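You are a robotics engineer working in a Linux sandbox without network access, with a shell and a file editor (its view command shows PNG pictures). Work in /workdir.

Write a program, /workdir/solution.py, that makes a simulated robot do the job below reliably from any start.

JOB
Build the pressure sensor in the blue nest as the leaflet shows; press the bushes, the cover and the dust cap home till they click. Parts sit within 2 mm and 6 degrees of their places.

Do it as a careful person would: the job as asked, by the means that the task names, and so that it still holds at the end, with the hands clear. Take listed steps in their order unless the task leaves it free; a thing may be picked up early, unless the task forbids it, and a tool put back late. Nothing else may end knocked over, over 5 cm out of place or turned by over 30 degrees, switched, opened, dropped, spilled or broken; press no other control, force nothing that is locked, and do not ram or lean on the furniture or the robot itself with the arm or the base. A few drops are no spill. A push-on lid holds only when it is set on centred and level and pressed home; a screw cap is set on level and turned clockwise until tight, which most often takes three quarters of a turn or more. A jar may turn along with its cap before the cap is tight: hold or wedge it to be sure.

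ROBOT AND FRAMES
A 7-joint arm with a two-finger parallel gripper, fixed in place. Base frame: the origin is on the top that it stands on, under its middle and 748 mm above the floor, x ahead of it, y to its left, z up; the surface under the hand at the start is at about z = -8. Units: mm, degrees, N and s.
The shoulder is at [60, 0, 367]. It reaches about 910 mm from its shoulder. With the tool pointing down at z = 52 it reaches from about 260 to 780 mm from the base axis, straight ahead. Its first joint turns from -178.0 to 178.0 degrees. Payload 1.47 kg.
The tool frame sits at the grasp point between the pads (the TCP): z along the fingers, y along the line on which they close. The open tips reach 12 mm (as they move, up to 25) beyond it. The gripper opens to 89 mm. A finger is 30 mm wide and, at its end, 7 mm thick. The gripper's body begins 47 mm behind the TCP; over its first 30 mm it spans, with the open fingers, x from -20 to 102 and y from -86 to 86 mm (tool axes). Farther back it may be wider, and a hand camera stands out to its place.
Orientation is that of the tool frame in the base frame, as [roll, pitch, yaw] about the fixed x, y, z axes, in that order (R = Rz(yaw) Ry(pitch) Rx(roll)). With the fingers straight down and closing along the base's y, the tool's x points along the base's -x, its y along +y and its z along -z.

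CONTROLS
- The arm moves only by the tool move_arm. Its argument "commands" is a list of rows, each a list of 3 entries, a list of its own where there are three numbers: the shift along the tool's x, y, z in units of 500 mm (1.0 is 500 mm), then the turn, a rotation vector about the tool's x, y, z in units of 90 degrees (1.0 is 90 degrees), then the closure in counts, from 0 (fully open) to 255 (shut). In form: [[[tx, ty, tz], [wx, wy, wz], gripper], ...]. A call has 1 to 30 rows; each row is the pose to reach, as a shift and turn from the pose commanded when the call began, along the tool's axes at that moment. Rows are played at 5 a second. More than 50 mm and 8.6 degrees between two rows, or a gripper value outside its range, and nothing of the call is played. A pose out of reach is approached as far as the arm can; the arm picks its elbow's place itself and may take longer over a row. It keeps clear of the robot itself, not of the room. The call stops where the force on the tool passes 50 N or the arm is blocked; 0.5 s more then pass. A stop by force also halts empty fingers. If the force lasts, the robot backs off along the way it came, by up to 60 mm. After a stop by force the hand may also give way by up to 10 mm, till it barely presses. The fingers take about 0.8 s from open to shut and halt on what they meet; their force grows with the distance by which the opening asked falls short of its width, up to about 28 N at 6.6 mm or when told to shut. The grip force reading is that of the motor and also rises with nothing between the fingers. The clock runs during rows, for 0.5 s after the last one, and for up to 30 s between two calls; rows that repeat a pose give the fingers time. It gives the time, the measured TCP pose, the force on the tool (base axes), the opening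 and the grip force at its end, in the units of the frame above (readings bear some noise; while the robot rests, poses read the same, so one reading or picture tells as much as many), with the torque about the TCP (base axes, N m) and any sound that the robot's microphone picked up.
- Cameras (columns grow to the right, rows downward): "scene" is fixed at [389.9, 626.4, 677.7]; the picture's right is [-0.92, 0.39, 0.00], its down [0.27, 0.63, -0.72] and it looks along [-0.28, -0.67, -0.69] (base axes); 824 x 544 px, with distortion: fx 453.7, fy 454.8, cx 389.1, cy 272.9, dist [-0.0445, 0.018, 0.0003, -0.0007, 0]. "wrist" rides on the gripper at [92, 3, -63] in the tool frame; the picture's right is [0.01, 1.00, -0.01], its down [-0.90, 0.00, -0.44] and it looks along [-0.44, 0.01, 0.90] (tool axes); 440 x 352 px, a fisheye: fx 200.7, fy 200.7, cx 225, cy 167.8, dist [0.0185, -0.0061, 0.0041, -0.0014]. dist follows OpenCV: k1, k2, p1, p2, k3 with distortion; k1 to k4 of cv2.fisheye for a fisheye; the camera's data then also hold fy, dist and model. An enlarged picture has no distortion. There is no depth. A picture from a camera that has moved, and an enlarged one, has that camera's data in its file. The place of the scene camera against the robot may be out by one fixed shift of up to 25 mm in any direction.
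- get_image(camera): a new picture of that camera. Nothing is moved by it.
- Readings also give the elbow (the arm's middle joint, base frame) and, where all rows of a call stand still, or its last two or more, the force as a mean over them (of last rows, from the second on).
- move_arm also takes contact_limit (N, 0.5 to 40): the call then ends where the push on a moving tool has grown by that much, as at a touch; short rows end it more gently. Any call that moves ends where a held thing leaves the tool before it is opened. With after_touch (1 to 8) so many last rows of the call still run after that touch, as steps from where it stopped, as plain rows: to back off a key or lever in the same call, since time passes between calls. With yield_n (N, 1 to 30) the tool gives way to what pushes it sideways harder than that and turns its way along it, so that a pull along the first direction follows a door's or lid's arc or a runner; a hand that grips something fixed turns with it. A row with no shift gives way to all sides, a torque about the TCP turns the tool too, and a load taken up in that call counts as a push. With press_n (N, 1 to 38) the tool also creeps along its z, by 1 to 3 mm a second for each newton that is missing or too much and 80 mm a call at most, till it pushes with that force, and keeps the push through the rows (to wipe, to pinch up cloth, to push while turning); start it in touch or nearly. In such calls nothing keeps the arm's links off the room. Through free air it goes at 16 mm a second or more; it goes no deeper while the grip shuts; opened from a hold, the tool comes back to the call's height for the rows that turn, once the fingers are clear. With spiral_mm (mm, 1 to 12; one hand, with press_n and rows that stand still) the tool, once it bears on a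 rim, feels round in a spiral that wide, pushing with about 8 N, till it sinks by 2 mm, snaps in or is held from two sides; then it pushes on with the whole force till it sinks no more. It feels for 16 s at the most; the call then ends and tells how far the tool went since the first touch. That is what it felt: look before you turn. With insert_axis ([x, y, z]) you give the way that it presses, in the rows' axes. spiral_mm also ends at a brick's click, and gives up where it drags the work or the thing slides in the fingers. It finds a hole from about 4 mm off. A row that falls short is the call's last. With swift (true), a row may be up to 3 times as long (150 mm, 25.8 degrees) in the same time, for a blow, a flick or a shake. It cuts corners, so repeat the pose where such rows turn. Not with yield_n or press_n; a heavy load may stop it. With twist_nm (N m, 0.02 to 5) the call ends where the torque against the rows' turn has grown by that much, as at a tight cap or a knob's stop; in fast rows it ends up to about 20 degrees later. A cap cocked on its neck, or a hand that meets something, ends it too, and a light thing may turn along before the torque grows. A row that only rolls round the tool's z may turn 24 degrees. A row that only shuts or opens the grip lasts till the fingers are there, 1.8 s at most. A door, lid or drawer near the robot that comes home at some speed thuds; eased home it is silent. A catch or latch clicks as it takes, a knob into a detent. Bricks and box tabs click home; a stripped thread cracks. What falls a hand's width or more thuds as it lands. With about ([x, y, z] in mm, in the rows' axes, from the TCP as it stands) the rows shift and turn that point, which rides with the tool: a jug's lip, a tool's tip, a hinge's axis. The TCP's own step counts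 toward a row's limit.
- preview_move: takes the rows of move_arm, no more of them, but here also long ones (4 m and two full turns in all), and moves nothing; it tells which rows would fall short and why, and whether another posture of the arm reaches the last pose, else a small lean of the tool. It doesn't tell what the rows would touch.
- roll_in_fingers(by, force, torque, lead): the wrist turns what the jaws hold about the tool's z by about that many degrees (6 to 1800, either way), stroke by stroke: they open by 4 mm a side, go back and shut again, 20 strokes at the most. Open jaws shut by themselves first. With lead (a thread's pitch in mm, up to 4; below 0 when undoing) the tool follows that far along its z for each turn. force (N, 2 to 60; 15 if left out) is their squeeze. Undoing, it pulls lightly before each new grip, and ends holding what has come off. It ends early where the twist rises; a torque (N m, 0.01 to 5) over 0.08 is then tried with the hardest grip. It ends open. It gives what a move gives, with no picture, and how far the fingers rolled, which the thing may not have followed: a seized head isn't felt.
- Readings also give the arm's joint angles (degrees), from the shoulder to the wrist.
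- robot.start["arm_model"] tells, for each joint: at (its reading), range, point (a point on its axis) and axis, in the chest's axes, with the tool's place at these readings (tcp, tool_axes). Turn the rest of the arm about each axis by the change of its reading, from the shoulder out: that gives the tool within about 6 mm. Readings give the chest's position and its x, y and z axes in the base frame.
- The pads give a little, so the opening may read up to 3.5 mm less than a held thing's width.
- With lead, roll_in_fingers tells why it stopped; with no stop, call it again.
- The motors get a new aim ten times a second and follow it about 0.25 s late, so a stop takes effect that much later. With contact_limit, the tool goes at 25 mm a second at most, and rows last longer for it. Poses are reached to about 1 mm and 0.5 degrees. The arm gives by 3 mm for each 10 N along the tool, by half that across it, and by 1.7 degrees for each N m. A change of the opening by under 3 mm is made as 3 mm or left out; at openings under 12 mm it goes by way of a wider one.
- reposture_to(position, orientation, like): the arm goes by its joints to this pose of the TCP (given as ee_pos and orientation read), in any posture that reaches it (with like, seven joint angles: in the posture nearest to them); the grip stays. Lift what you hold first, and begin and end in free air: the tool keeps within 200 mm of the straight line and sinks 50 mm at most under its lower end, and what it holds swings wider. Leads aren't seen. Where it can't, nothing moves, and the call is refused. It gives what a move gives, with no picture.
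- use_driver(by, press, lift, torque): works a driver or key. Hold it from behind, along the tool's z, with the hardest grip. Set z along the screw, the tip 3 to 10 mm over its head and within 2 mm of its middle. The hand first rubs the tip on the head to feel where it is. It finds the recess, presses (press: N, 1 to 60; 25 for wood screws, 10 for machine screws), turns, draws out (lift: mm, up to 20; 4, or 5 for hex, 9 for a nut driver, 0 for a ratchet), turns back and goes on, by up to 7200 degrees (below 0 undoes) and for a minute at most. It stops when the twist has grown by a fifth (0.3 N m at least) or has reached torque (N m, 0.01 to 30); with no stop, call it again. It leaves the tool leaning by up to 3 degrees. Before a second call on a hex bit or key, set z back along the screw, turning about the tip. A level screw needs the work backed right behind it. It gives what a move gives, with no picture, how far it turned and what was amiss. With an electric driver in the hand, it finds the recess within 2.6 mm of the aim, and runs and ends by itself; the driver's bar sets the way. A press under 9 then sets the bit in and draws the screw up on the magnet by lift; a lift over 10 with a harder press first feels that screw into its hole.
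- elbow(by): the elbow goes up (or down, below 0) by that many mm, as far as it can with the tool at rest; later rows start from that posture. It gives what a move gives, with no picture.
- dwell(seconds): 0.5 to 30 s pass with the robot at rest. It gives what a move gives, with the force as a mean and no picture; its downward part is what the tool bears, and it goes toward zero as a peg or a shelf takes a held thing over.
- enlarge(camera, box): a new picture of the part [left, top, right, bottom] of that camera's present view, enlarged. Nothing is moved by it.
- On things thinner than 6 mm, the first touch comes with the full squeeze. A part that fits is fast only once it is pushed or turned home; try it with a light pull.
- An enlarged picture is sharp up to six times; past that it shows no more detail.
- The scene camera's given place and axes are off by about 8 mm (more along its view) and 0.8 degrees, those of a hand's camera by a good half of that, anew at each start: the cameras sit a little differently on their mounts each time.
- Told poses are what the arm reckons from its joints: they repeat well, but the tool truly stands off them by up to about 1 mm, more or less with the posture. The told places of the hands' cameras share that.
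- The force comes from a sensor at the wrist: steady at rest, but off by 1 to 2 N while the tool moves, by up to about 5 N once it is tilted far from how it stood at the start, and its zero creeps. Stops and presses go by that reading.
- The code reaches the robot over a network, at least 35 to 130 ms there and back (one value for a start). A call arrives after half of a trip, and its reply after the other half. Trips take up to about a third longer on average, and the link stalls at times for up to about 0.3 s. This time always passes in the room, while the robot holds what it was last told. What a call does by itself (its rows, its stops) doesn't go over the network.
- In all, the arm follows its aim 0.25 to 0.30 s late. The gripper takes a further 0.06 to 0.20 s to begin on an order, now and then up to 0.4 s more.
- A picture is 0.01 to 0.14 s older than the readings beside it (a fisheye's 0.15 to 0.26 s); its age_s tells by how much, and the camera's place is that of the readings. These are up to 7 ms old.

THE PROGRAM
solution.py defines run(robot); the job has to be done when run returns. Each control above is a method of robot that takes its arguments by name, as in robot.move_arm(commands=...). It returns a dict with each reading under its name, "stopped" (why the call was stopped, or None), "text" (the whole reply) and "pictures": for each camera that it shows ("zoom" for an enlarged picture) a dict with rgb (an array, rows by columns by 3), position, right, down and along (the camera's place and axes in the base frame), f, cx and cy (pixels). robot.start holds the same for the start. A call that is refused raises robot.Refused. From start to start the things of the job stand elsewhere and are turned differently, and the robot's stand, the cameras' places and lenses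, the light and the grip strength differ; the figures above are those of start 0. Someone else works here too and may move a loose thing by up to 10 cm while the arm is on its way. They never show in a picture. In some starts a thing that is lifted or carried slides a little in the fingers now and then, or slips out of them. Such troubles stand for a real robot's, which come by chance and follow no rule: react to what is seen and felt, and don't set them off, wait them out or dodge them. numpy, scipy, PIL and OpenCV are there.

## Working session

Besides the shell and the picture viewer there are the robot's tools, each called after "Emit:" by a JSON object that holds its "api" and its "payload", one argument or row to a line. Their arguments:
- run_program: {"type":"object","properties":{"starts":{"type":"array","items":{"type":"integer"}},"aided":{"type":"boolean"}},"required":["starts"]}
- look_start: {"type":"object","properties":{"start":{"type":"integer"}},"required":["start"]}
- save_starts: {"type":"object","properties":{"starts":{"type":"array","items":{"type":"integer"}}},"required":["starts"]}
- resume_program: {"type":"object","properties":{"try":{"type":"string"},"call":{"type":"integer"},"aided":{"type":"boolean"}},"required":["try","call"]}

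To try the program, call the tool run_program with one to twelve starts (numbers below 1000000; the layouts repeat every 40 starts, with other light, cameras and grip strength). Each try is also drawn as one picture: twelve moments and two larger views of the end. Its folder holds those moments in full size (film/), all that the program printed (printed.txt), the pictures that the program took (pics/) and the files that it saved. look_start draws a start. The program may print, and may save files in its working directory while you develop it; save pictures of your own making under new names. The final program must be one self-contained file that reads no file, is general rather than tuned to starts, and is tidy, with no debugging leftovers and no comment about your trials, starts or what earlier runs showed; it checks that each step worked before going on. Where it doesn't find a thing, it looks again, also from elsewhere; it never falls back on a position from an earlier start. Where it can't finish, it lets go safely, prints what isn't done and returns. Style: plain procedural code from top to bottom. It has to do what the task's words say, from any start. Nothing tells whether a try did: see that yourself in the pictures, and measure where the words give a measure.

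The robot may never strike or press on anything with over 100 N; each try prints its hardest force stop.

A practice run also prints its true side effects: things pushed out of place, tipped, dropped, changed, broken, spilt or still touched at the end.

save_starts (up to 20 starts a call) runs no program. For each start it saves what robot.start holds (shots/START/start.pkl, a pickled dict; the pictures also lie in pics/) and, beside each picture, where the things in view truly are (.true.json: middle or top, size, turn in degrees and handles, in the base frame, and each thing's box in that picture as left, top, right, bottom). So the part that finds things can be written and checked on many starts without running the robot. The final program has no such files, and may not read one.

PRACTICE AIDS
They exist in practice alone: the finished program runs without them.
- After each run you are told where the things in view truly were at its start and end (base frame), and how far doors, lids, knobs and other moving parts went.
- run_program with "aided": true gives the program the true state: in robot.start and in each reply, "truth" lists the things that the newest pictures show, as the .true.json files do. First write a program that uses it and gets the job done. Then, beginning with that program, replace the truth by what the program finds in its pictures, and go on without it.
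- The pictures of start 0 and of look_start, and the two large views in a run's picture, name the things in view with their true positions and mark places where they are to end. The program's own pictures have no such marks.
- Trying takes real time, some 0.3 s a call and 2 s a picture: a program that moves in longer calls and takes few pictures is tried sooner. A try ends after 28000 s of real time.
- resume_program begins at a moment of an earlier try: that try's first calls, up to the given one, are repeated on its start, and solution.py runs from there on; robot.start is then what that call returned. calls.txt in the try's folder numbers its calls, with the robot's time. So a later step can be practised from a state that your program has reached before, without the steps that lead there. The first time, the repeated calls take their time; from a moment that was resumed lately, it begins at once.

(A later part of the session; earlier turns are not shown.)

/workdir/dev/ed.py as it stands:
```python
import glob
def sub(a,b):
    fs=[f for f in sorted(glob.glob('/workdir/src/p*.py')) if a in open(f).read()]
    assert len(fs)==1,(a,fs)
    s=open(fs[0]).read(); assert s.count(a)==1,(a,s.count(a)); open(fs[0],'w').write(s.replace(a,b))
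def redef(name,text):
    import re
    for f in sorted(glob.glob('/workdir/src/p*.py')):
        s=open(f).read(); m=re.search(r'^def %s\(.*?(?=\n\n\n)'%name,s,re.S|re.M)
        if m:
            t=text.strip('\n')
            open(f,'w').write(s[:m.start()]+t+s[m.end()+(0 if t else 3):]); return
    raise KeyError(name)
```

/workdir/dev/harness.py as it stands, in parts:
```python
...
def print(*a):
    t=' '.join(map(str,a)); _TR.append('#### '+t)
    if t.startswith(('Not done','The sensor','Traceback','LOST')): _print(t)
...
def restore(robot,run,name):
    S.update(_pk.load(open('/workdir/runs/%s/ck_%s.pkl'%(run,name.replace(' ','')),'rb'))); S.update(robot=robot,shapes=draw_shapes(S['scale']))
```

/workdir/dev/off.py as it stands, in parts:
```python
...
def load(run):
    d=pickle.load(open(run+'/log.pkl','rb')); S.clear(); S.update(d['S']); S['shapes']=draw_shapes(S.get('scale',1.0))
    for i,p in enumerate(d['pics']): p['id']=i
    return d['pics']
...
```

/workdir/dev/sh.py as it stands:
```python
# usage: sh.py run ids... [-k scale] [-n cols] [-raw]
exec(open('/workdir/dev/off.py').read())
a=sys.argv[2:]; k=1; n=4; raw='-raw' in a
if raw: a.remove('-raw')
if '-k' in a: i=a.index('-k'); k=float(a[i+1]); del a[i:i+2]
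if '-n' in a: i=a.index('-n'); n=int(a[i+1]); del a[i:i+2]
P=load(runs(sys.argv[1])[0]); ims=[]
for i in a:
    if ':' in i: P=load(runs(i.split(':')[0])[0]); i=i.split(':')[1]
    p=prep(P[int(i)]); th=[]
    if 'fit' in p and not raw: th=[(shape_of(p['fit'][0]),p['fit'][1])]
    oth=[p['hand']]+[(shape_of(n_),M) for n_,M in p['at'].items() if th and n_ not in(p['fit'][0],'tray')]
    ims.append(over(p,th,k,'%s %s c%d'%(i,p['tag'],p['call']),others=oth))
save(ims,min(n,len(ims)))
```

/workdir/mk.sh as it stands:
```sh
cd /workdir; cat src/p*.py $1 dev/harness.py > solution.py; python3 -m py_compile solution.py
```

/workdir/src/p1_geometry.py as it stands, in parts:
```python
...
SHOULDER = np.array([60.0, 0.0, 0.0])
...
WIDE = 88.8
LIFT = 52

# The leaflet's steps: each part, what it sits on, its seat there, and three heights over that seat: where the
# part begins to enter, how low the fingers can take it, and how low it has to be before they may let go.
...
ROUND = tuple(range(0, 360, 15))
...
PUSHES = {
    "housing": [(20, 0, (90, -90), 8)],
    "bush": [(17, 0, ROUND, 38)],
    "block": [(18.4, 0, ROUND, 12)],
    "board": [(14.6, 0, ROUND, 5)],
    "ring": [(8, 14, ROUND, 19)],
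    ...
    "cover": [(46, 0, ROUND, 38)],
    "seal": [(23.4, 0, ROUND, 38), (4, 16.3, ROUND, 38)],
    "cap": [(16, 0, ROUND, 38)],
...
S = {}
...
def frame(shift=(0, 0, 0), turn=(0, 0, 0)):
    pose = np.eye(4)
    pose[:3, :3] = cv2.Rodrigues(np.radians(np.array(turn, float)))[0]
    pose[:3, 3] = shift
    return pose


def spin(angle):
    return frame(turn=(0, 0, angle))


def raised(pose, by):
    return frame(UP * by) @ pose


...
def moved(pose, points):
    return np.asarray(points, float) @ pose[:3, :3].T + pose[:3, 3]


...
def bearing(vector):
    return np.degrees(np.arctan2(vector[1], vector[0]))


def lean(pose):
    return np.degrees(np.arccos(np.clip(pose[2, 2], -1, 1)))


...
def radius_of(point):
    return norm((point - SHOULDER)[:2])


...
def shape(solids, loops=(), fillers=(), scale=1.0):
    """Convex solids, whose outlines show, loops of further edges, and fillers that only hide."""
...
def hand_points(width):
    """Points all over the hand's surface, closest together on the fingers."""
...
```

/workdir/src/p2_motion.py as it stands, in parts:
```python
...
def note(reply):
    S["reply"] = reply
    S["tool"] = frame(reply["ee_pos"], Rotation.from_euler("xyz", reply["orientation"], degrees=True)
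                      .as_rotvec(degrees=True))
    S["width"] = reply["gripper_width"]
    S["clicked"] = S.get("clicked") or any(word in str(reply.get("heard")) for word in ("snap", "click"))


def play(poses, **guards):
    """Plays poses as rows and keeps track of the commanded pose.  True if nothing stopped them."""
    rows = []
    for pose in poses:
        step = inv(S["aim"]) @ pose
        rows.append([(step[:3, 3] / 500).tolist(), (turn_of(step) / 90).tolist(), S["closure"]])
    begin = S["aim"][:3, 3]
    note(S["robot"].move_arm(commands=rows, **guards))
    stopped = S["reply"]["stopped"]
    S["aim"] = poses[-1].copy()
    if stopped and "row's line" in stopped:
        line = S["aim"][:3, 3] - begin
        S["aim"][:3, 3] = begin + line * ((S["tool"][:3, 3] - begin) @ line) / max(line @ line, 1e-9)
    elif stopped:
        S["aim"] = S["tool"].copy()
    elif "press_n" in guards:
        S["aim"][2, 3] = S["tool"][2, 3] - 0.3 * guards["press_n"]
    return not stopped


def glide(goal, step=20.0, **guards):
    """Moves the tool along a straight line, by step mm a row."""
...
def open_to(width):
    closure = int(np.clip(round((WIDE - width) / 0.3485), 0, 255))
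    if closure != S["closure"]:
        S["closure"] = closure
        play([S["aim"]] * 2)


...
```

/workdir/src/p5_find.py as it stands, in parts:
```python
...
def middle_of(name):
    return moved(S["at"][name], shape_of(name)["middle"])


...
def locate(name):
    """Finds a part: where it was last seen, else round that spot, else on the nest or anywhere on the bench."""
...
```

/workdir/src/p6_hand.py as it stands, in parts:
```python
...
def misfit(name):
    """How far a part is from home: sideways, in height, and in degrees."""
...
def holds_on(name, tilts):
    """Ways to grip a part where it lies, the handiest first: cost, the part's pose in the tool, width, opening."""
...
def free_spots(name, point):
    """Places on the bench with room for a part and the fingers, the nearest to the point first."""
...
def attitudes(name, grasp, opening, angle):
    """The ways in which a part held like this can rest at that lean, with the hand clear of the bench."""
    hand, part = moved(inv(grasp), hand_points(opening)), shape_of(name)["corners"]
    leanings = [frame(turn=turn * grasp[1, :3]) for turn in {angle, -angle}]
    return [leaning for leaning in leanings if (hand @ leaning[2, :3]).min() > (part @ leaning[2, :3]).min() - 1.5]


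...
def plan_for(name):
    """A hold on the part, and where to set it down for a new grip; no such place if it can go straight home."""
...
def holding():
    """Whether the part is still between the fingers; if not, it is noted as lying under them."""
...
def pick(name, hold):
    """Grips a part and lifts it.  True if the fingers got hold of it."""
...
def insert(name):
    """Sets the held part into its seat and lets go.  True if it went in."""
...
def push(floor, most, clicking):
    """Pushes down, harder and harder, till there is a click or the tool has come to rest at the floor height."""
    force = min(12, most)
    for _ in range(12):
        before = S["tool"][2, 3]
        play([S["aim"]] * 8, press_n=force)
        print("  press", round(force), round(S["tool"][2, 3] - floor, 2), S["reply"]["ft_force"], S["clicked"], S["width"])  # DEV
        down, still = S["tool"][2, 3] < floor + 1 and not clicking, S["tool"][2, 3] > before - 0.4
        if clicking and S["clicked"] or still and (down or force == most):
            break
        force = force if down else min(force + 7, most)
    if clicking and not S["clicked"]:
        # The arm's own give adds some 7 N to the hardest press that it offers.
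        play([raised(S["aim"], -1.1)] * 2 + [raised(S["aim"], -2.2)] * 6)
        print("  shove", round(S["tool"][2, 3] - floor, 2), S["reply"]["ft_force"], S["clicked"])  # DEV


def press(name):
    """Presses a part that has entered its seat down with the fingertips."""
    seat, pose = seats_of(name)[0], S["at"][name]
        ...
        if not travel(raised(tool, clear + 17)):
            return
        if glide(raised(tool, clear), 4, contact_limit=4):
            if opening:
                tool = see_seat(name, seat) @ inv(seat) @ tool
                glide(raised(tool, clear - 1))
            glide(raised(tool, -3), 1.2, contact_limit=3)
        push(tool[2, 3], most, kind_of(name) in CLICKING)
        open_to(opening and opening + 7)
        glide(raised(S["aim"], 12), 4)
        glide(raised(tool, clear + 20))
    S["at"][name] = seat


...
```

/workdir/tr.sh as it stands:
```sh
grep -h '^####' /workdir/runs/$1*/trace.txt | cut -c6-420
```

```bash
cd /workdir && for r in 021 022 023 024 025 026 027; do echo "--- $r"; sh tr.sh $r | grep -v "held\|seat\|at grip\|settle" | tail -22 | cut -c1-125 ; done 2>/dev/null | head -130; for r in 022 023 024 025 026; do echo "== $r"; awk '/^def run\(robot\)/{c++} c==2' runs/${r}_start49/solution.py | sed '/====/,$d' | head -16 | cut -c1-170; done
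```

```text
--- 021
  down (0, 0) [ 0.16  0.32 -1.28] [-0.   0.3 -0.1] [-0.4, 0.1, -0.1]
  see [15] 0.8 lean 0.5 err [-0.9 -0.3 -0.5] tilt 0
cover misfit [0.5 0.8 0.6] t 474.9
  press 12 [ 0.77  0.07 -1.23] [-1.7, 0.3, 12.2] False 0.0
   ! 82 [326.9, 3.1, 88.0] None snap
  press 20 [ 0.87  0.08 -0.13] [-4.7, 0.2, 19.6] True 0.0
  see [17] 0.81 lean 0.4 err [-1.1 -0.1 -0.7] tilt 0
cover misfit [ 0.2 -0.4  0.4] t 490.9
== STEP seal call 88
  see [19] 1.0 lean 0.0 err [-0.5  0.2 -0.1] tilt 0
seal misfit [374.6 -37.2   0. ] t 494.7
  see [20] 0.99 lean 0.0 err [-0.8  0.  -0. ] tilt 0
  grip 22.2 21.9 [ 0.5 -0.1  0.5]
  down (0, 0) [  0.27  -0.76 -19.81] [-0.2  0.1 -0. ] [0.0, 0.0, 0.5]
  down (0, 0) [  0.64  -0.67 -19.67] [-0.3  0.1 -0.1] [0.1, 0.6, 0.5]
  down (0.8, 0) [  0.18  -0.26 -20.44] [-0.2  0.  -0.1] [0.1, 0.2, 0.3]
  down (-0.8, 0) [  0.54  -0.73 -19.42] [-0.1 -0.  -0.2] [-0.1, 0.2, 1.0]
  down (0, 0.8) [  1.11  -0.22 -20.29] [-0.1 -0.2 -0.2] [-0.1, 0.2, 0.4]
  down (0, -0.8) [  0.36   0.17 -19.61] [-0.2  0.1 -0. ] [0.0, 0.4, 0.2]
  down (1.6, 0) [  0.69  -0.48 -20.92] [-0.2 -0.   0.1] [-0.1, 0.3, 0.1]
  down (-1.6, 0) [  1.16  -0.1  -19.69] [0.2 0.1 0.3] [-0.3, 0.3, 0.6]
Not done seal
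--- 022
3 [  1.06  -0.35 -19.43] [-0.8, 0.1, 4.0] [-0.02, 0.04, 0.04] 21.9
[([327.0, 3.0, 65.0], 3)]
5 [  1.13  -0.34 -18.93] [-0.6, 0.7, 4.5] [0.03, 0.02, 0.01] 21.9
[([327.0, 3.0, 64.0], 3)]
8 [  1.11  -0.23 -18.63] [-0.6, -0.3, 2.7] [-0.05, -0.02, 0.03] 21.9
[([327.0, 3.0, 64.0], 4)]
11 [  1.09  -0.13 -18.33] [-3.1, -0.3, 10.9] [-0.07, 0.08, 0.01] 21.9
[([327.0, 3.0, 64.0], 5)]
15 [  1.08  -0.42 -18.03] [-2.5, -1.9, 11.3] [-0.05, 0.03, 0.04] 21.9
[([328.0, 3.0, 63.0], 7)]
20 [  1.1   -0.19 -16.83] [-3.9, 1.2, 15.8] [0.04, 0.04, 0.03] 21.9
[([328.0, 3.0, 62.0], 15)]
  see [8] 1.0 lean 14.2 err [-0.9 -0.2 -0.8] tilt 15
(np.float64(0.1183095004507091), np.float64(17.246887918810863), np.float64(14.180409228947243))
--- 023
['stopped', 'text', '1.16 times; it has an f, cx and cy of its own', 'truth', 'pictures']
3.867784791949156
3 [ 0.39 -0.17 -2.17] [-0.9, 0.3, 3.2] [-0.04, 0.03, 0.03] 0.0
[([327.0, 3.0, 62.0], 14)]
6 [ 0.49 -0.16 -2.17] [-1.3, 0.4, 3.9] [-0.06, 0.04, 0.03] 0.0
[([327.0, 3.0, 62.0], 14)]
10 [ 0.49 -0.16 -1.87] [-2.9, 0.4, 9.7] [-0.06, 0.13, 0.03] 0.0
[([327.0, 3.0, 62.0], 14)]
15 [ 0.89 -0.14 -1.47] [-5.1, 0.0, 16.2] [-0.03, 0.22, 0.03] 0.0
[([328.0, 3.0, 62.0], 13)]
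  see [4] 0.99 lean 12.5 err [-1.4 -0.1 -0.9] tilt 13
(np.float64(0.30784770092129327), np.float64(17.056061960624625), np.float64(12.511585747557003))
--- 024
3.867784791949156
3 [-0.16  0.6  -2.07] [-0.8, -0.6, 3.6] [-0.07, 0.02, 0.03] 0.0
[([327.0, 3.0, 62.0], 14)] [([319.0, -6.0, 14.0], 0)]
6 [ 0.43  0.74 -1.77] [-0.3, -2.8, 6.6] [-0.04, 0.07, 0.04] 0.0
[([327.0, 4.0, 62.0], 12)] [([319.0, -5.0, 14.0], 0)]
10 [ 1.01  1.08 -1.47] [-0.8, -2.3, 8.9] [-0.09, 0.12, 0.04] 0.0
[([327.0, 3.0, 62.0], 11)] [([319.0, -6.0, 14.0], 0)]
15 [1.74 0.62 0.03] [-1.7, -1.1, 15.9] [-0.05, 0.07, 0.08] 0.0
[([327.0, 4.0, 61.0], 4)] [([319.0, -6.0, 14.0], 0)]
  see [4] 1.0 lean 3.7 err [-1.7 -0.7 -0.5] tilt 4
(np.float64(0.7115023752608524), np.float64(16.43697089116472), np.float64(3.692484578162414))
--- 025
0 0 False [ 0.41 -0.51 20.13] [-0.6, 0.1, 2.7]
[([328.0, 3.0, 65.0], 0)] [([319.0, -6.0, 14.0], 0)]
0.7 0 False [ 0.58 -0.67 21.15] [-0.2, 0.3, 0.3]
[([329.0, 3.0, 66.0], 1)] [([319.0, -6.0, 14.0], 0)]
-0.7 0 False [ 0.64 -1.08 18.51] [-0.4, 0.5, 1.4]
[([327.0, 3.0, 64.0], 0)] [([319.0, -6.0, 14.0], 0)]
0 0.7 False [-0.16 -0.91 18.18] [-0.6, 0.6, 0.5]
[([327.0, 4.0, 63.0], 0)] [([319.0, -6.0, 14.0], 0)]
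0 -0.7 False [ 1.18 -0.4  18.76] [-0.8, 0.8, 0.7]
[([327.0, 3.0, 64.0], 0)] [([319.0, -6.0, 14.0], 0)]
--- 026
3 [  0.08   0.18 -17.48] [-0.6, 0.2, 3.2] [0.02, 0.06, 0.03] 14.9
[([327.0, 4.0, 61.0], 4)] [([318.0, -6.0, 14.0], 0)]
6 [  0.18   0.18 -17.38] [-1.2, 0.2, 4.0] [-0.01, 0.02, 0.03] 14.9
[([327.0, 4.0, 61.0], 3)] [([319.0, -6.0, 14.0], 0)]
10 [  0.38   0.07 -17.18] [-2.8, 0.1, 10.0] [-0.02, 0.11, 0.02] 14.9
[([327.0, 4.0, 61.0], 3)] [([319.0, -6.0, 14.0], 0)]
15 [  0.58  -0.03 -16.78] [-4.5, 0.0, 14.7] [-0.03, 0.12, 0.04] 15.1
[([327.0, 4.0, 61.0], 1)] [([319.0, -6.0, 14.0], 0)]
20 [  0.68   0.27 -13.08] [-3.8, -0.6, 17.0] [-0.04, 0.07, 0.01] 15.1
[([327.0, 3.0, 57.0], 1)] [([319.0, -6.0, 14.0], 0)]
26 [0.58 0.07 0.22] [-4.1, -0.9, 18.7] [-0.04, 0.06, 0.04] 15.7
[([327.0, 3.0, 44.0], 0)] [([319.0, -6.0, 14.0], 0)]
  see [7] 0.96 lean 0.6 err [-1.5 -0.5 -0.7] tilt 0
(np.float64(0.2451100249503962), np.float64(-0.8013616788831683), np.float64(0.5955887759573272))
--- 027
  press 12 [ 0.22 -0.05 -0.32] [-2.6, -0.1, 10.6] False 15.7
  see [20] 0.87 lean 20.5 err [ 0.5 -0.7  0. ] tilt 0
seal misfit [ 0.9  0.2 20.5] t 625.5
  see [22] 0.47 lean 17.1 err [ 4.6 -0.9  1.9] tilt 0
  see [23] 0.84 lean 19.1 err [ 0.5 -0.5  0.5] tilt 0
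seal misfit [ 1.1  0.7 19.1] t 634.3
  press 12 [ 0.53  0.12 -0.14] [-3.4, 0.5, 10.7] False 15.7
  see [26] 0.97 lean 0.4 err [-1.5 -0.2 -0.7] tilt 0
seal misfit [ 0.3 -0.8  0.4] t 652.6
== STEP cap call 129
  see [28] 0.77 lean 0.0 err [-0.9  0.2  0. ] tilt 0
cap misfit [287.9 -60.3   0. ] t 656.0
  see [29] 0.83 lean 0.0 err [-0.7  0.4 -0.1] tilt 0
  grip 18.8 18.4 [0.5 0.  0.3]
  down (0, 0) [ 0.49  0.42 -1.62] [ 0.2  0.1 -0.1] [-0.4, 0.6, 1.5]
  see [33] 0.74 lean 0.3 err [-0.6 -0.4 -0.4] tilt 0
cap misfit [0.3 1.3 0.3] t 686.8
   ! 162 [325.6, 3.1, 90.6] None snap
  press 12 [ 0.59 -0.17  0.31] [-2.7, -0.3, 11.6] True 0.0
  see [35] 0.76 lean 0.2 err [-1.1 -0.4  0.3] tilt 0
cap misfit [ 0.1 -0.   0.3] t 701.3
The sensor: ok
== 022
def run(robot):
    last(robot,'021_start49')
    k=S['scale']; cost,seat=best_seat('seal',S['grasp'],S['grip width'])
    see_held(); tool=see_seat('seal',seat)@inv(S['grasp'])
    glide(raised(tool,23.4*k+2)); glide(raised(tool,1),1.2,contact_limit=3)
    for f in (3,5,8,11,15,20):
        play([S['aim']]*8,press_n=f); print(f,(inv(tool)@S['tool'])[:3,3].round(2),S['reply']['ft_force'],S['reply']['torque'],S['width'])
        see_held(); print(tru('seal'))
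        if (inv(tool)@S['tool'])[2,3]>-1: break
    let_go(); locate('seal'); print(misfit('seal'))


== 023
def run(robot):
    last(robot,'022_start49'); k=S['scale']
    print(list(robot.enlarge(camera='wrist',box=[10,10,100,100]).keys()))
    up=S['at']['seal'][:3,2]; print(bearing(up))
    tool=tool_frame(moved(S['at']['cover'],(0,0,46*k+fingertip(0))),wrapped(bearing(up),180))
    open_to(0); travel(raised(tool,25)); glide(raised(tool,6)); glide(raised(tool,-2),1.2,contact_limit=2)
    for f in (3,6,10,15):
        play([S['aim']]*6,press_n=f); print(f,(inv(tool)@S['tool'])[:3,3].round(2),S['reply']['ft_force'],S['reply']['torque'],S['width'])
        close_up('seal',10); print(tru('seal'))
    glide(raised(tool,30)); locate('seal'); print(misfit('seal'))


== 024
def run(robot):
    last(robot,'022_start49'); k=S['scale']
    up=S['at']['seal'][:3,2]; print(bearing(up))
    tool=tool_frame(moved(S['at']['cover'],(0,0,46*k+fingertip(0))),wrapped(bearing(up),180))
    open_to(0); travel(raised(tool,25)); glide(raised(tool,6)); glide(raised(tool,-2),1.2,contact_limit=2)
    for f in (3,6,10,15):
        play([S['aim']@spin(a) for a in (0,0,15,30,15,0,-15,-30,-15,0,0)],press_n=f); print(f,(inv(tool)@S['tool'])[:3,3].round(2),S['reply']['ft_force'],S['reply']['torq
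        close_up('seal',10); print(tru('seal'),tru('housing'))
        if S['tool'][2,3]-tool[2,3]<.3: break
    glide(raised(tool,30)); S['at']['seal']=seats_of('seal')[0]; locate('seal'); print(misfit('seal'))


== 025
def run(robot):
    last(robot,'021_start49')
    k=S['scale']; cost,seat0=best_seat('seal',S['grasp'],S['grip width']); sl=23.4*k
    for x,y in ((0,0),(0.7,0),(-0.7,0),(0,0.7),(0,-0.7)):
        see_held(); seat=frame((x,y,0))@see_seat('seal',seat0); tool=seat@inv(S['grasp'])
        glide(raised(tool,sl+1))
        ok=screw(seat,sl+1,sl-5,0.3,contact_limit=5); print(x,y,ok,(inv(seat)@S['tool']@S['grasp'])[:3,3].round(2),S['reply']['ft_force'])
        if ok: ok=screw(seat,sl-5,1,0.8,contact_limit=5); print(x,y,ok,(inv(seat)@S['tool']@S['grasp'])[:3,3].round(2),S['reply']['ft_force'])
        close_up('cover'); print(tru('seal'),tru('housing'))
        h=(inv(seat)@S['tool']@S['grasp'])[2,3]
        screw(seat,h,sl+4,1.0); glide(raised(seat0@inv(S['grasp']),sl+4))


== 026
def run(robot):
    last(robot,'024_start49'); k=S['scale']; seat=seats_of('seal')[0]
    w=15*k+1.2
    tool=tool_frame(moved(seat,(0,0,4*k+fingertip(w))),0)
    open_to(w); travel(raised(tool,45)); glide(raised(tool,25)); tool=see_seat('seal',seat)@inv(seat)@tool; glide(raised(tool,23)); glide(raised(tool,-2),1.2,contact_limi
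    for f in (3,6,10,15,20,26,32,37):
        play([S['aim']]*8,press_n=f); print(f,(inv(tool)@S['tool'])[:3,3].round(2),S['reply']['ft_force'],S['reply']['torque'],S['width'])
        close_up('seal',10); print(tru('seal'),tru('housing'))
        if S['tool'][2,3]-tool[2,3]<.3: break
    open_to(w+8); glide(raised(tool,40)); S['at']['seal']=seats_of('seal')[0]; locate('seal'); print(misfit('seal'))
```

```bash
cd /workdir && python3 - <<'E'
exec(open('/workdir/dev/ed.py').read())
sub('''S["reply"]["ft_force"], S["clicked"])  # DEV
''','''S["reply"]["ft_force"], S["clicked"])  # DEV
    play([S["aim"]] * 8, press_n=1)
    print("  ease", round(S["tool"][2, 3] - floor, 2), S["reply"]["ft_force"], S["width"])  # DEV
    glide(raised(S["aim"], 2))
''')
sub('open_to(opening and opening + 7)','open_to(opening and opening + 5)')
sub('''        print("  press", round(force), round(S["tool"][2, 3] - floor, 2),''','''        print("  press", round(force), round(S["tool"][2, 3] - floor, 2), (inv(S["aim"]) @ S["tool"])[:2, 3].round(1),''')
E
cat > dev/e1.py <<'E'
def run(robot):
    restore(robot,RUN,'seal'); note(robot.start); S['tried']=[]
    global see_seat
    plain=see_seat
    for op,dy in TRIALS:
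        S['tried']=[]
        locate('seal'); hold,place=plan_for('seal')
        if not pick('seal',hold) or not holding() or not insert('seal'): print('TRIAL failed to set'); continue
        locate('seal'); print('set',np.round(misfit('seal'),1))
        PUSHES['seal'][1]=(4,op,ROUND,33)
        def see_seat(name,seat):
            s=plain(name,seat); out=(s[:3,3]-SHOULDER)*(1,1,0); return frame(dy*out/norm(out))@s
        press('seal'); see_seat=plain
        locate('seal'); print('TRIAL',op,dy,np.round(misfit('seal'),1))
E
(echo "RUN='029_start84'; TRIALS=[(o,d) for o in (18,17.2,19) for d in (0,-1.1,1.1)]"; cat dev/e1.py) > /tmp/e.py; sh mk.sh /tmp/e.py
```

```text
(no output)
```

Emit:
{"api": "resume_program", "payload": {
  "try": "029_start84",
  "call": 350,
  "aided": true
}}

```text
start 84: the program ran to its end; ended at 1266 s after 529 calls; force stops 0; side effects: none; picture: runs/030_start84/film.png
truly, at the start (base frame, mm): open housing middle [76.0, 306.0, 10.0], turned 87.0 degrees; contact block middle [155.0, 433.0, 7.0], turned 37.0 degrees; circuit board middle [482.0, 118.0, 5.0], turned -115.0 degrees; gel ring middle [562.0, 290.0, 17.0], turned -2.0 degrees; cover gasket middle [645.0, 359.0, 15.0], turned -8.0 degrees; stem seal middle [613.0, 288.0, 15.0], turned 175.0 degrees; stem cover middle [47.0, 430.0, 21.0], turned -107.0 degrees; flanged bush middle [134.0, 374.0, 6.0], turned -152.0 degrees; flanged bush middle [284.0, 418.0, 6.0], turned -70.0 degrees; dust cap middle [357.0, 361.0, 5.0], turned 18.0 degrees; leaflet middle [120.0, 594.0, 130.0], turned -3.0 degrees
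truly, at the end (base frame, mm): open housing middle [252.0, 274.0, 22.0], turned 0.0 degrees; cover gasket middle [253.0, 288.0, 28.0], turned 0.0 degrees; stem seal middle [252.0, 288.0, 72.0], turned -172.0 degrees; stem cover middle [252.0, 288.0, 54.0], turned 180.0 degrees; flanged bush middle [211.0, 288.0, 19.0], turned 133.0 degrees; flanged bush middle [294.0, 288.0, 19.0], turned -107.0 degrees; dust cap middle [357.0, 361.0, 5.0], turned 18.0 degrees; leaflet middle [120.0, 594.0, 130.0], turned -3.0 degrees; kitting board middle [563.0, 336.0, 6.0], turned -1.0 degrees
real 1021 cpu 32
```

```bash
cd /workdir && sh tr.sh 030 | grep "TRIAL\|press\|set\|ease\|!" | grep -v "False 0.0\|] 0.0" | cut -c1-110
```

```text
set [ 0.6 22.9  0.4]
  press 12 1.87 [1.2 0.2] [-2.6, -1.8, 12.6] True 0.0
   ! 34 [253.4, 288.3, 101.9] None snap
  press 19 0.17 [ 1.3 -0.2] [-3.1, -4.0, 18.1] True 0.0
  press 19 0.17 [ 1.3 -0.1] [-3.4, -4.1, 18.1] True 0.0
  press 12 19.54 [0.1 1.1] [-1.9, -1.5, 11.9] True 19.1
  press 19 7.54 [0.3 1.1] [-2.5, -1.2, 12.2] True 19.1
  press 26 -0.16 [0.1 1.6] [-4.1, -5.4, 26.3] True 20.0
  press 26 -0.16 [0.1 1.6] [-4.3, -5.5, 24.8] True 20.0
   ! 50 [253.1, 286.9, 83.4] stopped in row 4: the held thing left the tool; the commanded pose is now the mea
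  ease 1.04 [0.2, 0.1, 0.2] 18.5
TRIAL 18 0 [ 0.1 -0.5  1.2]
set [ 0.2 21.9  0.4]
  press 12 1.47 [ 0.7 -0.1] [-1.5, -3.8, 13.1] True 0.0
  press 19 0.17 [ 0.6 -0. ] [-3.0, -4.5, 16.4] True 0.0
  press 19 0.17 [0.6 0.1] [-5.1, -4.2, 18.8] True 0.0
  press 12 18.08 [0.3 1.8] [-0.9, -0.9, 10.8] True 19.1
  press 19 17.78 [0.5 2.5] [-2.7, -3.8, 20.4] True 19.6
  press 26 17.58 [0.4 2.7] [-4.9, -4.1, 25.9] True 20.5
  press 33 17.38 [0.1 2.6] [-5.3, -7.9, 33.0] True 20.0
   ! 108 [252.4, 286.0, 100.8] stopped in row 4: the held thing left the tool; the commanded pose is now the m
  ease 18.48 [-0.5, -0.3, 0.0] 18.0
TRIAL 18 -1.1 [ 0.1 16.8  0.4]
set [ 1.  21.7  0.2]
  press 12 0.97 [ 0.5 -0.1] [-3.3, -1.5, 10.4] True 0.0
  press 12 0.87 [ 0.6 -0.2] [-3.6, -1.6, 10.4] True 0.0
  press 12 17.76 [0.4 0.6] [-3.8, -2.3, 11.2] True 20.0
  press 19 13.86 [0.6 0.4] [-4.8, -4.3, 18.1] True 19.6
   ! 163 [253.6, 289.1, 96.2] stopped in row 3: the held thing left the tool; the commanded pose is now the me
  press 26 13.86 [0. 0.] [-0.9, -0.9, 1.4] True 19.1
  press 33 12.16 [0.2 0.7] [-5.9, -8.8, 33.4] True 20.5
  press 33 10.76 [0.3 0.9] [-5.7, -8.8, 33.2] True 20.5
  press 33 9.26 [0.4 1. ] [-5.8, -8.9, 33.6] True 20.5
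  press 33 7.56 [0.3 0.6] [-5.7, -7.9, 31.3] True 20.0
  press 33 6.26 [0.4 0.7] [-5.5, -7.8, 31.2] True 20.0
  press 33 4.76 [0.3 0.7] [-5.7, -8.3, 33.2] True 20.0
  press 33 3.16 [0.3 0.7] [-5.8, -8.2, 33.2] True 20.0
  press 33 1.76 [0.2 0.7] [-5.6, -8.0, 31.2] True 20.0
  press 33 0.36 [0.3 0.6] [-5.5, -7.5, 31.2] True 20.0
  ease 1.06 [-0.3, 0.4, 0.1] 19.1
   ! 174 [253.6, 289.3, 84.9] stopped in row 2: the held thing left the tool; the commanded pose is now the me
TRIAL 18 1.1 [ 0.2  3.4 20.3]
set [ 0.7 21.9  0.2]
  press 12 1.27 [0.7 0. ] [-2.2, -2.0, 11.7] True 0.0
  press 19 0.17 [ 0.7 -0.1] [-5.2, -4.2, 19.2] True 0.0
  press 19 0.17 [ 0.8 -0.1] [-5.4, -4.1, 19.2] True 0.0
  press 12 19.29 [0.1 0.3] [-3.0, -3.6, 11.0] True 18.7
  press 19 9.89 [0.2 0.3] [-3.2, -4.1, 13.4] True 18.7
  press 26 -0.01 [0.2 0.8] [-4.4, -5.5, 24.4] True 19.6
  press 26 -0.01 [0.2 1. ] [-4.9, -5.9, 26.7] True 19.6
   ! 234 [252.8, 287.4, 83.0] stopped in row 4: the held thing left the tool; the commanded pose is now the me
  ease 0.69 [0.2, 0.4, -0.1] 18.0
TRIAL 17.2 0 [ 0.2 -0.3  0.9]
set [0.1 0.  1.1]
  press 12 0.39 [0.2 1.4] [-1.4, -1.8, 12.6] True 18.0
  press 12 0.39 [0.2 1.5] [-1.4, -1.8, 12.5] True 18.0
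  ease 0.69 [0.2, 0.5, 0.1] 17.6
TRIAL 17.2 -1.1 [ 0.1 -0.7  0.7]
set [ 0.1 21.7  0.7]
  press 12 1.57 [ 0.3 -0.1] [-2.4, -3.3, 11.3] True 0.0
  press 19 0.87 [-0.1 -0.3] [-4.1, -5.8, 18.8] True 0.0
  press 19 -0.03 [ 0.1 -0.1] [-4.2, -6.4, 19.7] True 0.0
  press 19 -0.03 [ 0.1 -0.1] [-4.1, -6.3, 19.5] True 0.0
  press 12 19.13 [-0.1  0.4] [-2.7, -3.5, 11.6] True 18.7
  press 19 10.63 [-0.2  0.6] [-2.9, -4.8, 14.4] True 18.7
  press 26 0.23 [0.1 0.8] [-4.7, -7.0, 25.5] True 19.6
  press 26 0.23 [0.1 0.6] [-4.4, -5.8, 25.4] True 19.1
   ! 338 [252.9, 288.3, 83.4] stopped in row 4: the held thing left the tool; the commanded pose is now the me
  ease 1.13 [-0.2, 0.3, 0.1] 17.6
TRIAL 17.2 1.1 [ 0.1 -0.4  1. ]
set [ 0.6 22.   0.8]
  press 12 1.67 [-0.3  0.1] [-2.2, -3.5, 11.4] True 0.0
  press 19 0.87 [-0.4  0.3] [-3.7, -5.7, 17.9] True 0.0
  press 19 0.17 [-0.4 -0. ] [-4.3, -6.3, 19.9] True 0.0
  press 19 0.17 [-0.4 -0. ] [-4.2, -6.4, 20.2] True 0.0
  press 12 15.67 [-0.   0.9] [-1.2, -0.8, 8.7] True 21.6
   ! 394 [253.8, 288.4, 95.8] stopped in row 5: the held thing left the tool; the commanded pose is now the me
  press 19 13.37 [0. 0.] [-0.2, -0.8, 1.9] True 21.1
   ! 395 [253.8, 288.6, 95.8] stopped in row 4: the held thing left the tool; the commanded pose is now the me
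  press 26 13.37 [-0.  0.] [-1.2, -1.5, 3.1] True 20.9
  press 33 12.67 [0.1 0.7] [-5.9, -10.1, 33.6] True 21.1
  press 33 12.17 [0.1 0.7] [-6.0, -10.2, 33.5] True 21.1
  press 33 11.77 [0.2 0.5] [-6.0, -9.9, 33.5] True 21.1
  ease 13.17 [-0.1, 0.3, 0.1] 19.1
TRIAL 19 0 [ 0.2 15.4 18.9]
set [ 0.6 21.6  0.3]
  press 12 1.67 [ 1.2 -0. ] [-1.9, -1.9, 11.8] True 0.0
  press 19 0.17 [ 1.1 -0.5] [-3.6, -4.0, 19.1] True 0.0
  press 19 0.17 [ 1.2 -0.6] [-3.5, -3.8, 18.9] True 0.0
  press 12 17.86 [0.4 1.3] [-1.6, -1.9, 11.5] True 20.0
  press 19 4.96 [0.4 1.1] [-1.3, -1.7, 12.1] True 20.5
  press 26 0.26 [0.4 1.8] [-4.1, -5.2, 25.6] True 21.1
  press 26 0.26 [0.4 1.8] [-4.2, -5.2, 25.7] True 20.9
   ! 457 [252.2, 286.6, 83.1] stopped in row 4: the held thing left the tool; the commanded pose is now the me
  ease 0.76 [0.0, 0.2, -0.2] 19.6
TRIAL 19 -1.1 [ 0.2 -0.4  1. ]
set [ 0.4 21.6  0.2]
  press 12 1.67 [-0.2 -0.2] [-2.2, -3.4, 11.4] True 0.0
  press 19 0.97 [-0.1 -0.2] [-4.1, -5.7, 18.5] True 0.0
  press 19 0.27 [-0.3  0.1] [-3.6, -5.6, 17.8] True 0.0
  press 19 0.27 [-0.2  0.1] [-4.1, -6.1, 19.9] True 0.0
  press 12 15.86 [0.5 0. ] [-2.3, -3.5, 9.5] True 20.9
  press 19 13.76 [0.3 0.1] [-3.8, -5.9, 18.5] True 20.5
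   ! 514 [253.8, 289.0, 96.2] stopped in row 3: the held thing left the tool; the commanded pose is now the me
  press 26 13.86 [-0.  0.] [-0.6, -0.8, 1.9] True 20.5
  press 33 12.96 [0.1 0.7] [-4.9, -9.3, 31.9] True 21.1
  press 33 12.46 [0.  0.7] [-5.0, -9.5, 32.3] True 21.1
  press 33 12.06 [0.1 0.9] [-6.8, -9.9, 35.1] True 21.6
  ease 13.16 [-0.4, -0.2, -0.1] 19.6
TRIAL 19 1.1 [ 0.4 15.7 19.2]
```

```bash
cd /workdir && sh tr.sh 029_start84 | sed -n "/STEP cover/,/STEP seal/p" | tail -12 | cut -c1-120; sh tr.sh 030 | head -14 | cut -c1-120; python3 - <<'E'
exec(open('/workdir/dev/ed.py').read())
redef('push','''
def bear(force, before):
    """Goes from one downward force to another.  The arm gives outward as well as upward, which is made up for."""
    goal = frame(moved(spin(bearing(S["aim"][:3, 3] - SHOULDER)), (GIVE * (before - force), 0, 0))) @ S["aim"]
    return play([goal] * 8, press_n=force)


def push(floor, most, clicking):
    """Pushes down, harder and harder, till there is a click or the tool has come to rest at the floor height."""
    force, goal = 0, min(6, most)
    origin = S["tool"]  # DEV
    for _ in range(16):
        before = S["tool"][2, 3]
        force = goal if bear(goal, force) else 0
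        print("  press", round(goal), round(S["tool"][2, 3] - floor, 2), (inv(origin) @ S["tool"])[:2, 3].round(1), S["reply"]["ft_force"], S["clicked"], S["width"])  # DEV
        down, sunk = S["tool"][2, 3] < floor + 1 and not clicking, before - S["tool"][2, 3]
        if clicking and S["clicked"] or force and sunk < 0.4 and (down and force > 10 or force == most):
            break
        if force and sunk < 4 and not (down and force > 10):
            goal = min(force + 6.5, most)
    if clicking and not S["clicked"] and force:
        # The arm's own give adds some 7 N to the hardest press that it offers.
        play([raised(S["aim"], -1.1)] * 2 + [raised(S["aim"], -2.2)] * 6)
        print("  shove", round(S["tool"][2, 3] - floor, 2), S["reply"]["ft_force"], S["clicked"])  # DEV
    glide(raised(S["tool"], 2), 2)
    if S["reply"]["ft_force"][2] > 2:
        glide(raised(S["aim"], 0.4 * S["reply"]["ft_force"][2] + 1), 2)
    print("  ease", round(S["tool"][2, 3] - floor, 2), (inv(origin) @ S["tool"])[:2, 3].round(1), S["reply"]["ft_force"], S["width"])  # DEV
''')
sub('LIFT = 52\n','LIFT = 52\nGIVE = 0.17\n')
sub('S["tool"][2, 3] - 0.3 * guards["press_n"]','S["tool"][2, 3] - 0.35 * guards["press_n"]')
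E
(echo "RUN='029_start84'; TRIALS=[(o,d) for o in (17,16.3) for d in (0,-1.1,1.1,0)]"; cat dev/e1.py) > /tmp/e.py; sh mk.sh /tmp/e.py
```

```text
  held 87 [-0.02 -0.05  0.07  0.04  0.09 -0.01] 0.73
  seat 88 [-0.27 -0.34 -0.17] -0.43 0.73
  down (0, 0) [ 0.59  0.18 -0.91] [0.1 0.2 0.1] [0.0, 0.3, 0.7]
  see [89] 0.83 lean 0.5 err [ 0.6 -0.3 -0.4] tilt 0
  seat 90 [-0.07 -0.47 -0.02] -0.53 0.7
cover misfit [0.2 0.9 0.5] t 479.9
   ! 344 [253.6, 288.0, 101.8] None snap
  press 12 0.25 [-1.9, -1.9, 12.6] True 0.0
  see [91] 0.82 lean 0.4 err [ 0.9 -1.1 -0.7] tilt 0
  seat 92 [ 0.39 -0.34 -0.3 ] -0.34 0.7
cover misfit [ 0.2 -0.6  0.5] t 494.5
== STEP seal call 350
  see [0] 1.0 lean 0.0 err [ 0.  -1.  -0.6] tilt 0
  see [1] 1.0 lean 0.0 err [ 0.4 -1.3 -0.6] tilt 0
  at grip [0.2, 0.3, 0.6] -0.33 slant 0
  grip 24.7 24.4 [-0.2  0.2  0.2]
  held 2 [-0.5   0.14  0.14 -0.29 -0.17  0.01] 0.9
  held 3 [-0.26  0.12  0.05 -0.03 -0.37  0.09] 0.88
  seat 4 [-0.81  0.39 -0.36] -0.47 0.6
  down (0, 0) [  0.44   0.09 -22.8 ] [ 0.1 -0.1  0.2] [0.2, 0.1, 0.9]
  see [5] 0.99 lean 0.4 err [ 0.2 -1.2 -0.2] tilt 0
  seat 6 [-0.95  0.28 -0.11] -0.26 0.73
set [ 0.6 22.9  0.4]
  press 12 1.87 [1.2 0.2] [-2.6, -1.8, 12.6] True 0.0
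   ! 34 [253.4, 288.3, 101.9] None snap
  press 19 0.17 [ 1.3 -0.2] [-3.1, -4.0, 18.1] True 0.0
```

Emit:
{"api": "resume_program", "payload": {
  "try": "029_start84",
  "call": 350,
  "aided": true
}}

```text
start 84: the program ran to its end; ended at 918 s after 290 calls; force stops 0; side effects: ws ring is still touched; picture: runs/031_start84/film.png
truly, at the start (base frame, mm): open housing middle [76.0, 306.0, 10.0], turned 87.0 degrees; contact block middle [155.0, 433.0, 7.0], turned 37.0 degrees; circuit board middle [482.0, 118.0, 5.0], turned -115.0 degrees; gel ring middle [562.0, 290.0, 17.0], turned -2.0 degrees; cover gasket middle [645.0, 359.0, 15.0], turned -8.0 degrees; stem seal middle [613.0, 288.0, 15.0], turned 175.0 degrees; stem cover middle [47.0, 430.0, 21.0], turned -107.0 degrees; flanged bush middle [134.0, 374.0, 6.0], turned -152.0 degrees; flanged bush middle [284.0, 418.0, 6.0], turned -70.0 degrees; dust cap middle [357.0, 361.0, 5.0], turned 18.0 degrees; leaflet middle [120.0, 594.0, 130.0], turned -3.0 degrees
truly, at the end (base frame, mm): open housing middle [252.0, 278.0, 26.0], turned 0.0 degrees; cover gasket middle [253.0, 291.0, 33.0], turned 0.0 degrees; stem seal middle [560.0, 175.0, 298.0], turned 164.0 degrees; stem cover middle [252.0, 289.0, 58.0], turned 179.0 degrees; flanged bush middle [211.0, 292.0, 24.0], turned 133.0 degrees; flanged bush middle [293.0, 291.0, 24.0], turned -108.0 degrees; dust cap middle [357.0, 361.0, 5.0], turned 18.0 degrees; kitting board middle [563.0, 337.0, 6.0], turned -1.0 degrees
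Traceback (most recent call last):
  File "solution.py", line 1460, in run
    try: _run(_W(robot))
         ~~~~^^^^^^^^^^^
  File "solution.py", line 1419, in run
    if not pick('seal',hold) or not holding() or not insert('seal'): print('TRIAL failed to set'); continue
           ~~~~^^^^^^^^^^^^^
  File "solution.py", line 1146, in pick
    _, grasp, width, opening = hold
    ^^^^^^^^^^^^^^^^^^^^^^^^
TypeError: cannot unpack non-iterable NoneType object

real 618 cpu 64
```

```bash
cd /workdir && sh tr.sh 031 | grep "TRIAL\|press\|set\|ease\|!" | awk 'NR<9 || !/(True|\]) 0.0$/' | cut -c1-90
```

```text
set [ 1.  22.6  0.3]
  press 6 3.17 [0.5 0.1] [-0.2, -0.2, 6.8] True 0.0
  press 12 2.27 [0.5 0.1] [-1.2, -0.8, 12.7] True 0.0
  press 19 1.07 [ 0.4 -0.3] [-1.4, -2.1, 18.9] True 0.0
   ! 36 [252.8, 287.0, 101.7] None snap
  press 26 -0.03 [ 0.  -0.4] [-2.1, -2.3, 25.3] True 0.0
  press 26 -0.03 [ 0.  -0.4] [-1.9, -2.2, 25.1] True 0.0
  ease 2.47 [ 0.1 -0.5] [0.3, -0.2, 0.3] 0.0
  press 6 20.43 [-0.  -0.1] [-1.0, 0.2, 6.7] True 16.7
  press 12 17.33 [0.1 0.1] [-1.5, 0.4, 11.0] True 17.2
  press 19 2.83 [ 0.1 -0.9] [-0.3, -0.2, 10.5] True 16.7
  press 19 0.33 [ 0. -1.] [-0.7, -1.6, 18.8] True 17.2
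  press 19 0.33 [ 0. -1.] [-0.8, -1.5, 18.8] True 17.2
  ease 0.73 [ 0.1 -0.9] [0.2, 0.3, 0.8] 16.7
TRIAL 17 0 [ 0.9 -0.4  0.8]
set [ 1.  21.7  0.5]
  press 6 20.13 [0.1 0.1] [-0.4, -0.1, 4.7] True 16.7
  press 12 17.33 [0.5 0.1] [-0.6, -1.6, 11.2] True 17.2
  press 19 2.73 [ 0.1 -0.3] [-1.1, 0.9, 10.0] True 16.7
  press 19 0.13 [ 0.4 -0.2] [-1.4, -1.2, 19.0] True 17.2
  press 19 0.13 [ 0.4 -0.2] [-1.3, -0.8, 18.9] True 17.2
  ease 0.43 [ 0.4 -0.2] [0.2, 0.6, 0.3] 16.7
TRIAL 17 -1.1 [ 0.5 -0.7  0.5]
set [ 1.4 25.7  2.2]
  press 6 25.22 [ 0.1 -0. ] [0.4, -1.0, 4.9] True 17.2
  press 12 23.32 [0.1 0.1] [-0.4, -1.7, 11.4] True 17.6
  press 19 22.62 [0.1 0.3] [-1.4, -2.1, 18.9] True 18.0
  press 26 22.22 [ 0.2 -0.1] [-0.8, -3.5, 24.2] True 18.7
  press 32 21.72 [ 0.1 -0.5] [-3.4, -4.7, 31.4] True 19.6
  press 33 21.42 [-0.  -0.7] [-3.9, -5.6, 35.1] True 20.5
   ! 173 [254.0, 288.2, 104.4] stopped in row 7: the held thing left the tool; the command
  ease 22.22 [-0.  -0.9] [-0.7, -0.1, 1.3] 17.2
TRIAL 17 1.1 [ 1.  21.   0.6]
TRIAL failed to set
```

```bash
cd /workdir && python3 - <<'E'
exec(open('/workdir/dev/ed.py').read())
sub('(4, 16.3, ROUND, 38)','(4, 16.8, ROUND, 38)')
E
python3 - <<'E'
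exec(open('/workdir/dev/off.py').read())
import collections
for r,name in (('029_start88','gasket'),('029_start86','housing')):
    P=load('/workdir/runs/'+r); S['tried']=[]
    if name not in S['at']: S['at'][name]=[p for p in P if p.get('fit',[0])[0]==name][-1]['fit'][1]
    print(name,middle_of(name),radius_of(middle_of(name)),list(S['at']))
    hs=holds_on(name,range(-180,180,10)); spots=free_spots(name,middle_of(name)); print(len(hs),spots)
    for h in hs[:8]:
        tool=S['at'][name]@inv(h[1]); a=attitudes(name,h[1],h[3],0); print(round(h[0],1),round(180-lean(tool)),len(a),moved(inv(h[1]),hand_points(h[3]))[:,2].min())
E
python3 dev/sh.py 029_start86 23 24 -k 1 -raw; python3 -c "
import cv2,numpy as np
a=cv2.imread('/workdir/view/s.png'); import glob
f=sorted(glob.glob('/workdir/runs/029_start86/film/*'))[0]; b=cv2.imread(f); b=cv2.resize(b,None,fx=a.shape[0]/b.shape[0],fy=a.shape[0]/b.shape[0]); cv2.imwrite('/workdir/view/s.png',np.hstack([a,b[:a.shape[0]]]))"
```

```text
gasket [ 697.6  -393.3    10.76] 749.1502858201266 ['robot', 'nest', 'leaflet', 'cap', 'cover', 'tray', 'housing', 'bush 1', 'bush 2', 'block', 'board', 'ring', 'seal', 'gasket']
30 [array([ 477.92, -380.82,   -6.67]), array([ 457.65, -358.7 ,   -6.67]), array([ 433.68, -421.36,   -6.67]), array([ 413.41, -399.24,   -6.67]), array([618.03, -89.67,  -6.67]), array([619.88, -47.28,  -6.67])]
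4.7 10 0 -2.2468339704013935
5.3 20 0 -2.1720476154901505
5.4 20 0 -2.172047615490154
5.6 10 0 -2.246833970401365
6.3 10 0 -2.2468339704013722
6.7 30 0 -1.9406341920966668
6.8 30 0 -1.940634192096642
6.8 20 0 -2.1720476154901505
housing [181.58 113.92   2.32] 166.60948980494626 ['robot', 'nest', 'leaflet', 'board', 'seal', 'gasket', 'block', 'bush 1', 'ring', 'cap', 'bush 2', 'cover', 'tray', 'housing']
0 [array([397.9 ,  54.52,  -9.39]), array([427.85,  56.4 ,  -9.39]), array([225.69, 404.44,  -9.39]), array([285.57, 408.19,  -9.39]), array([345.45, 411.94,  -9.39])]
```

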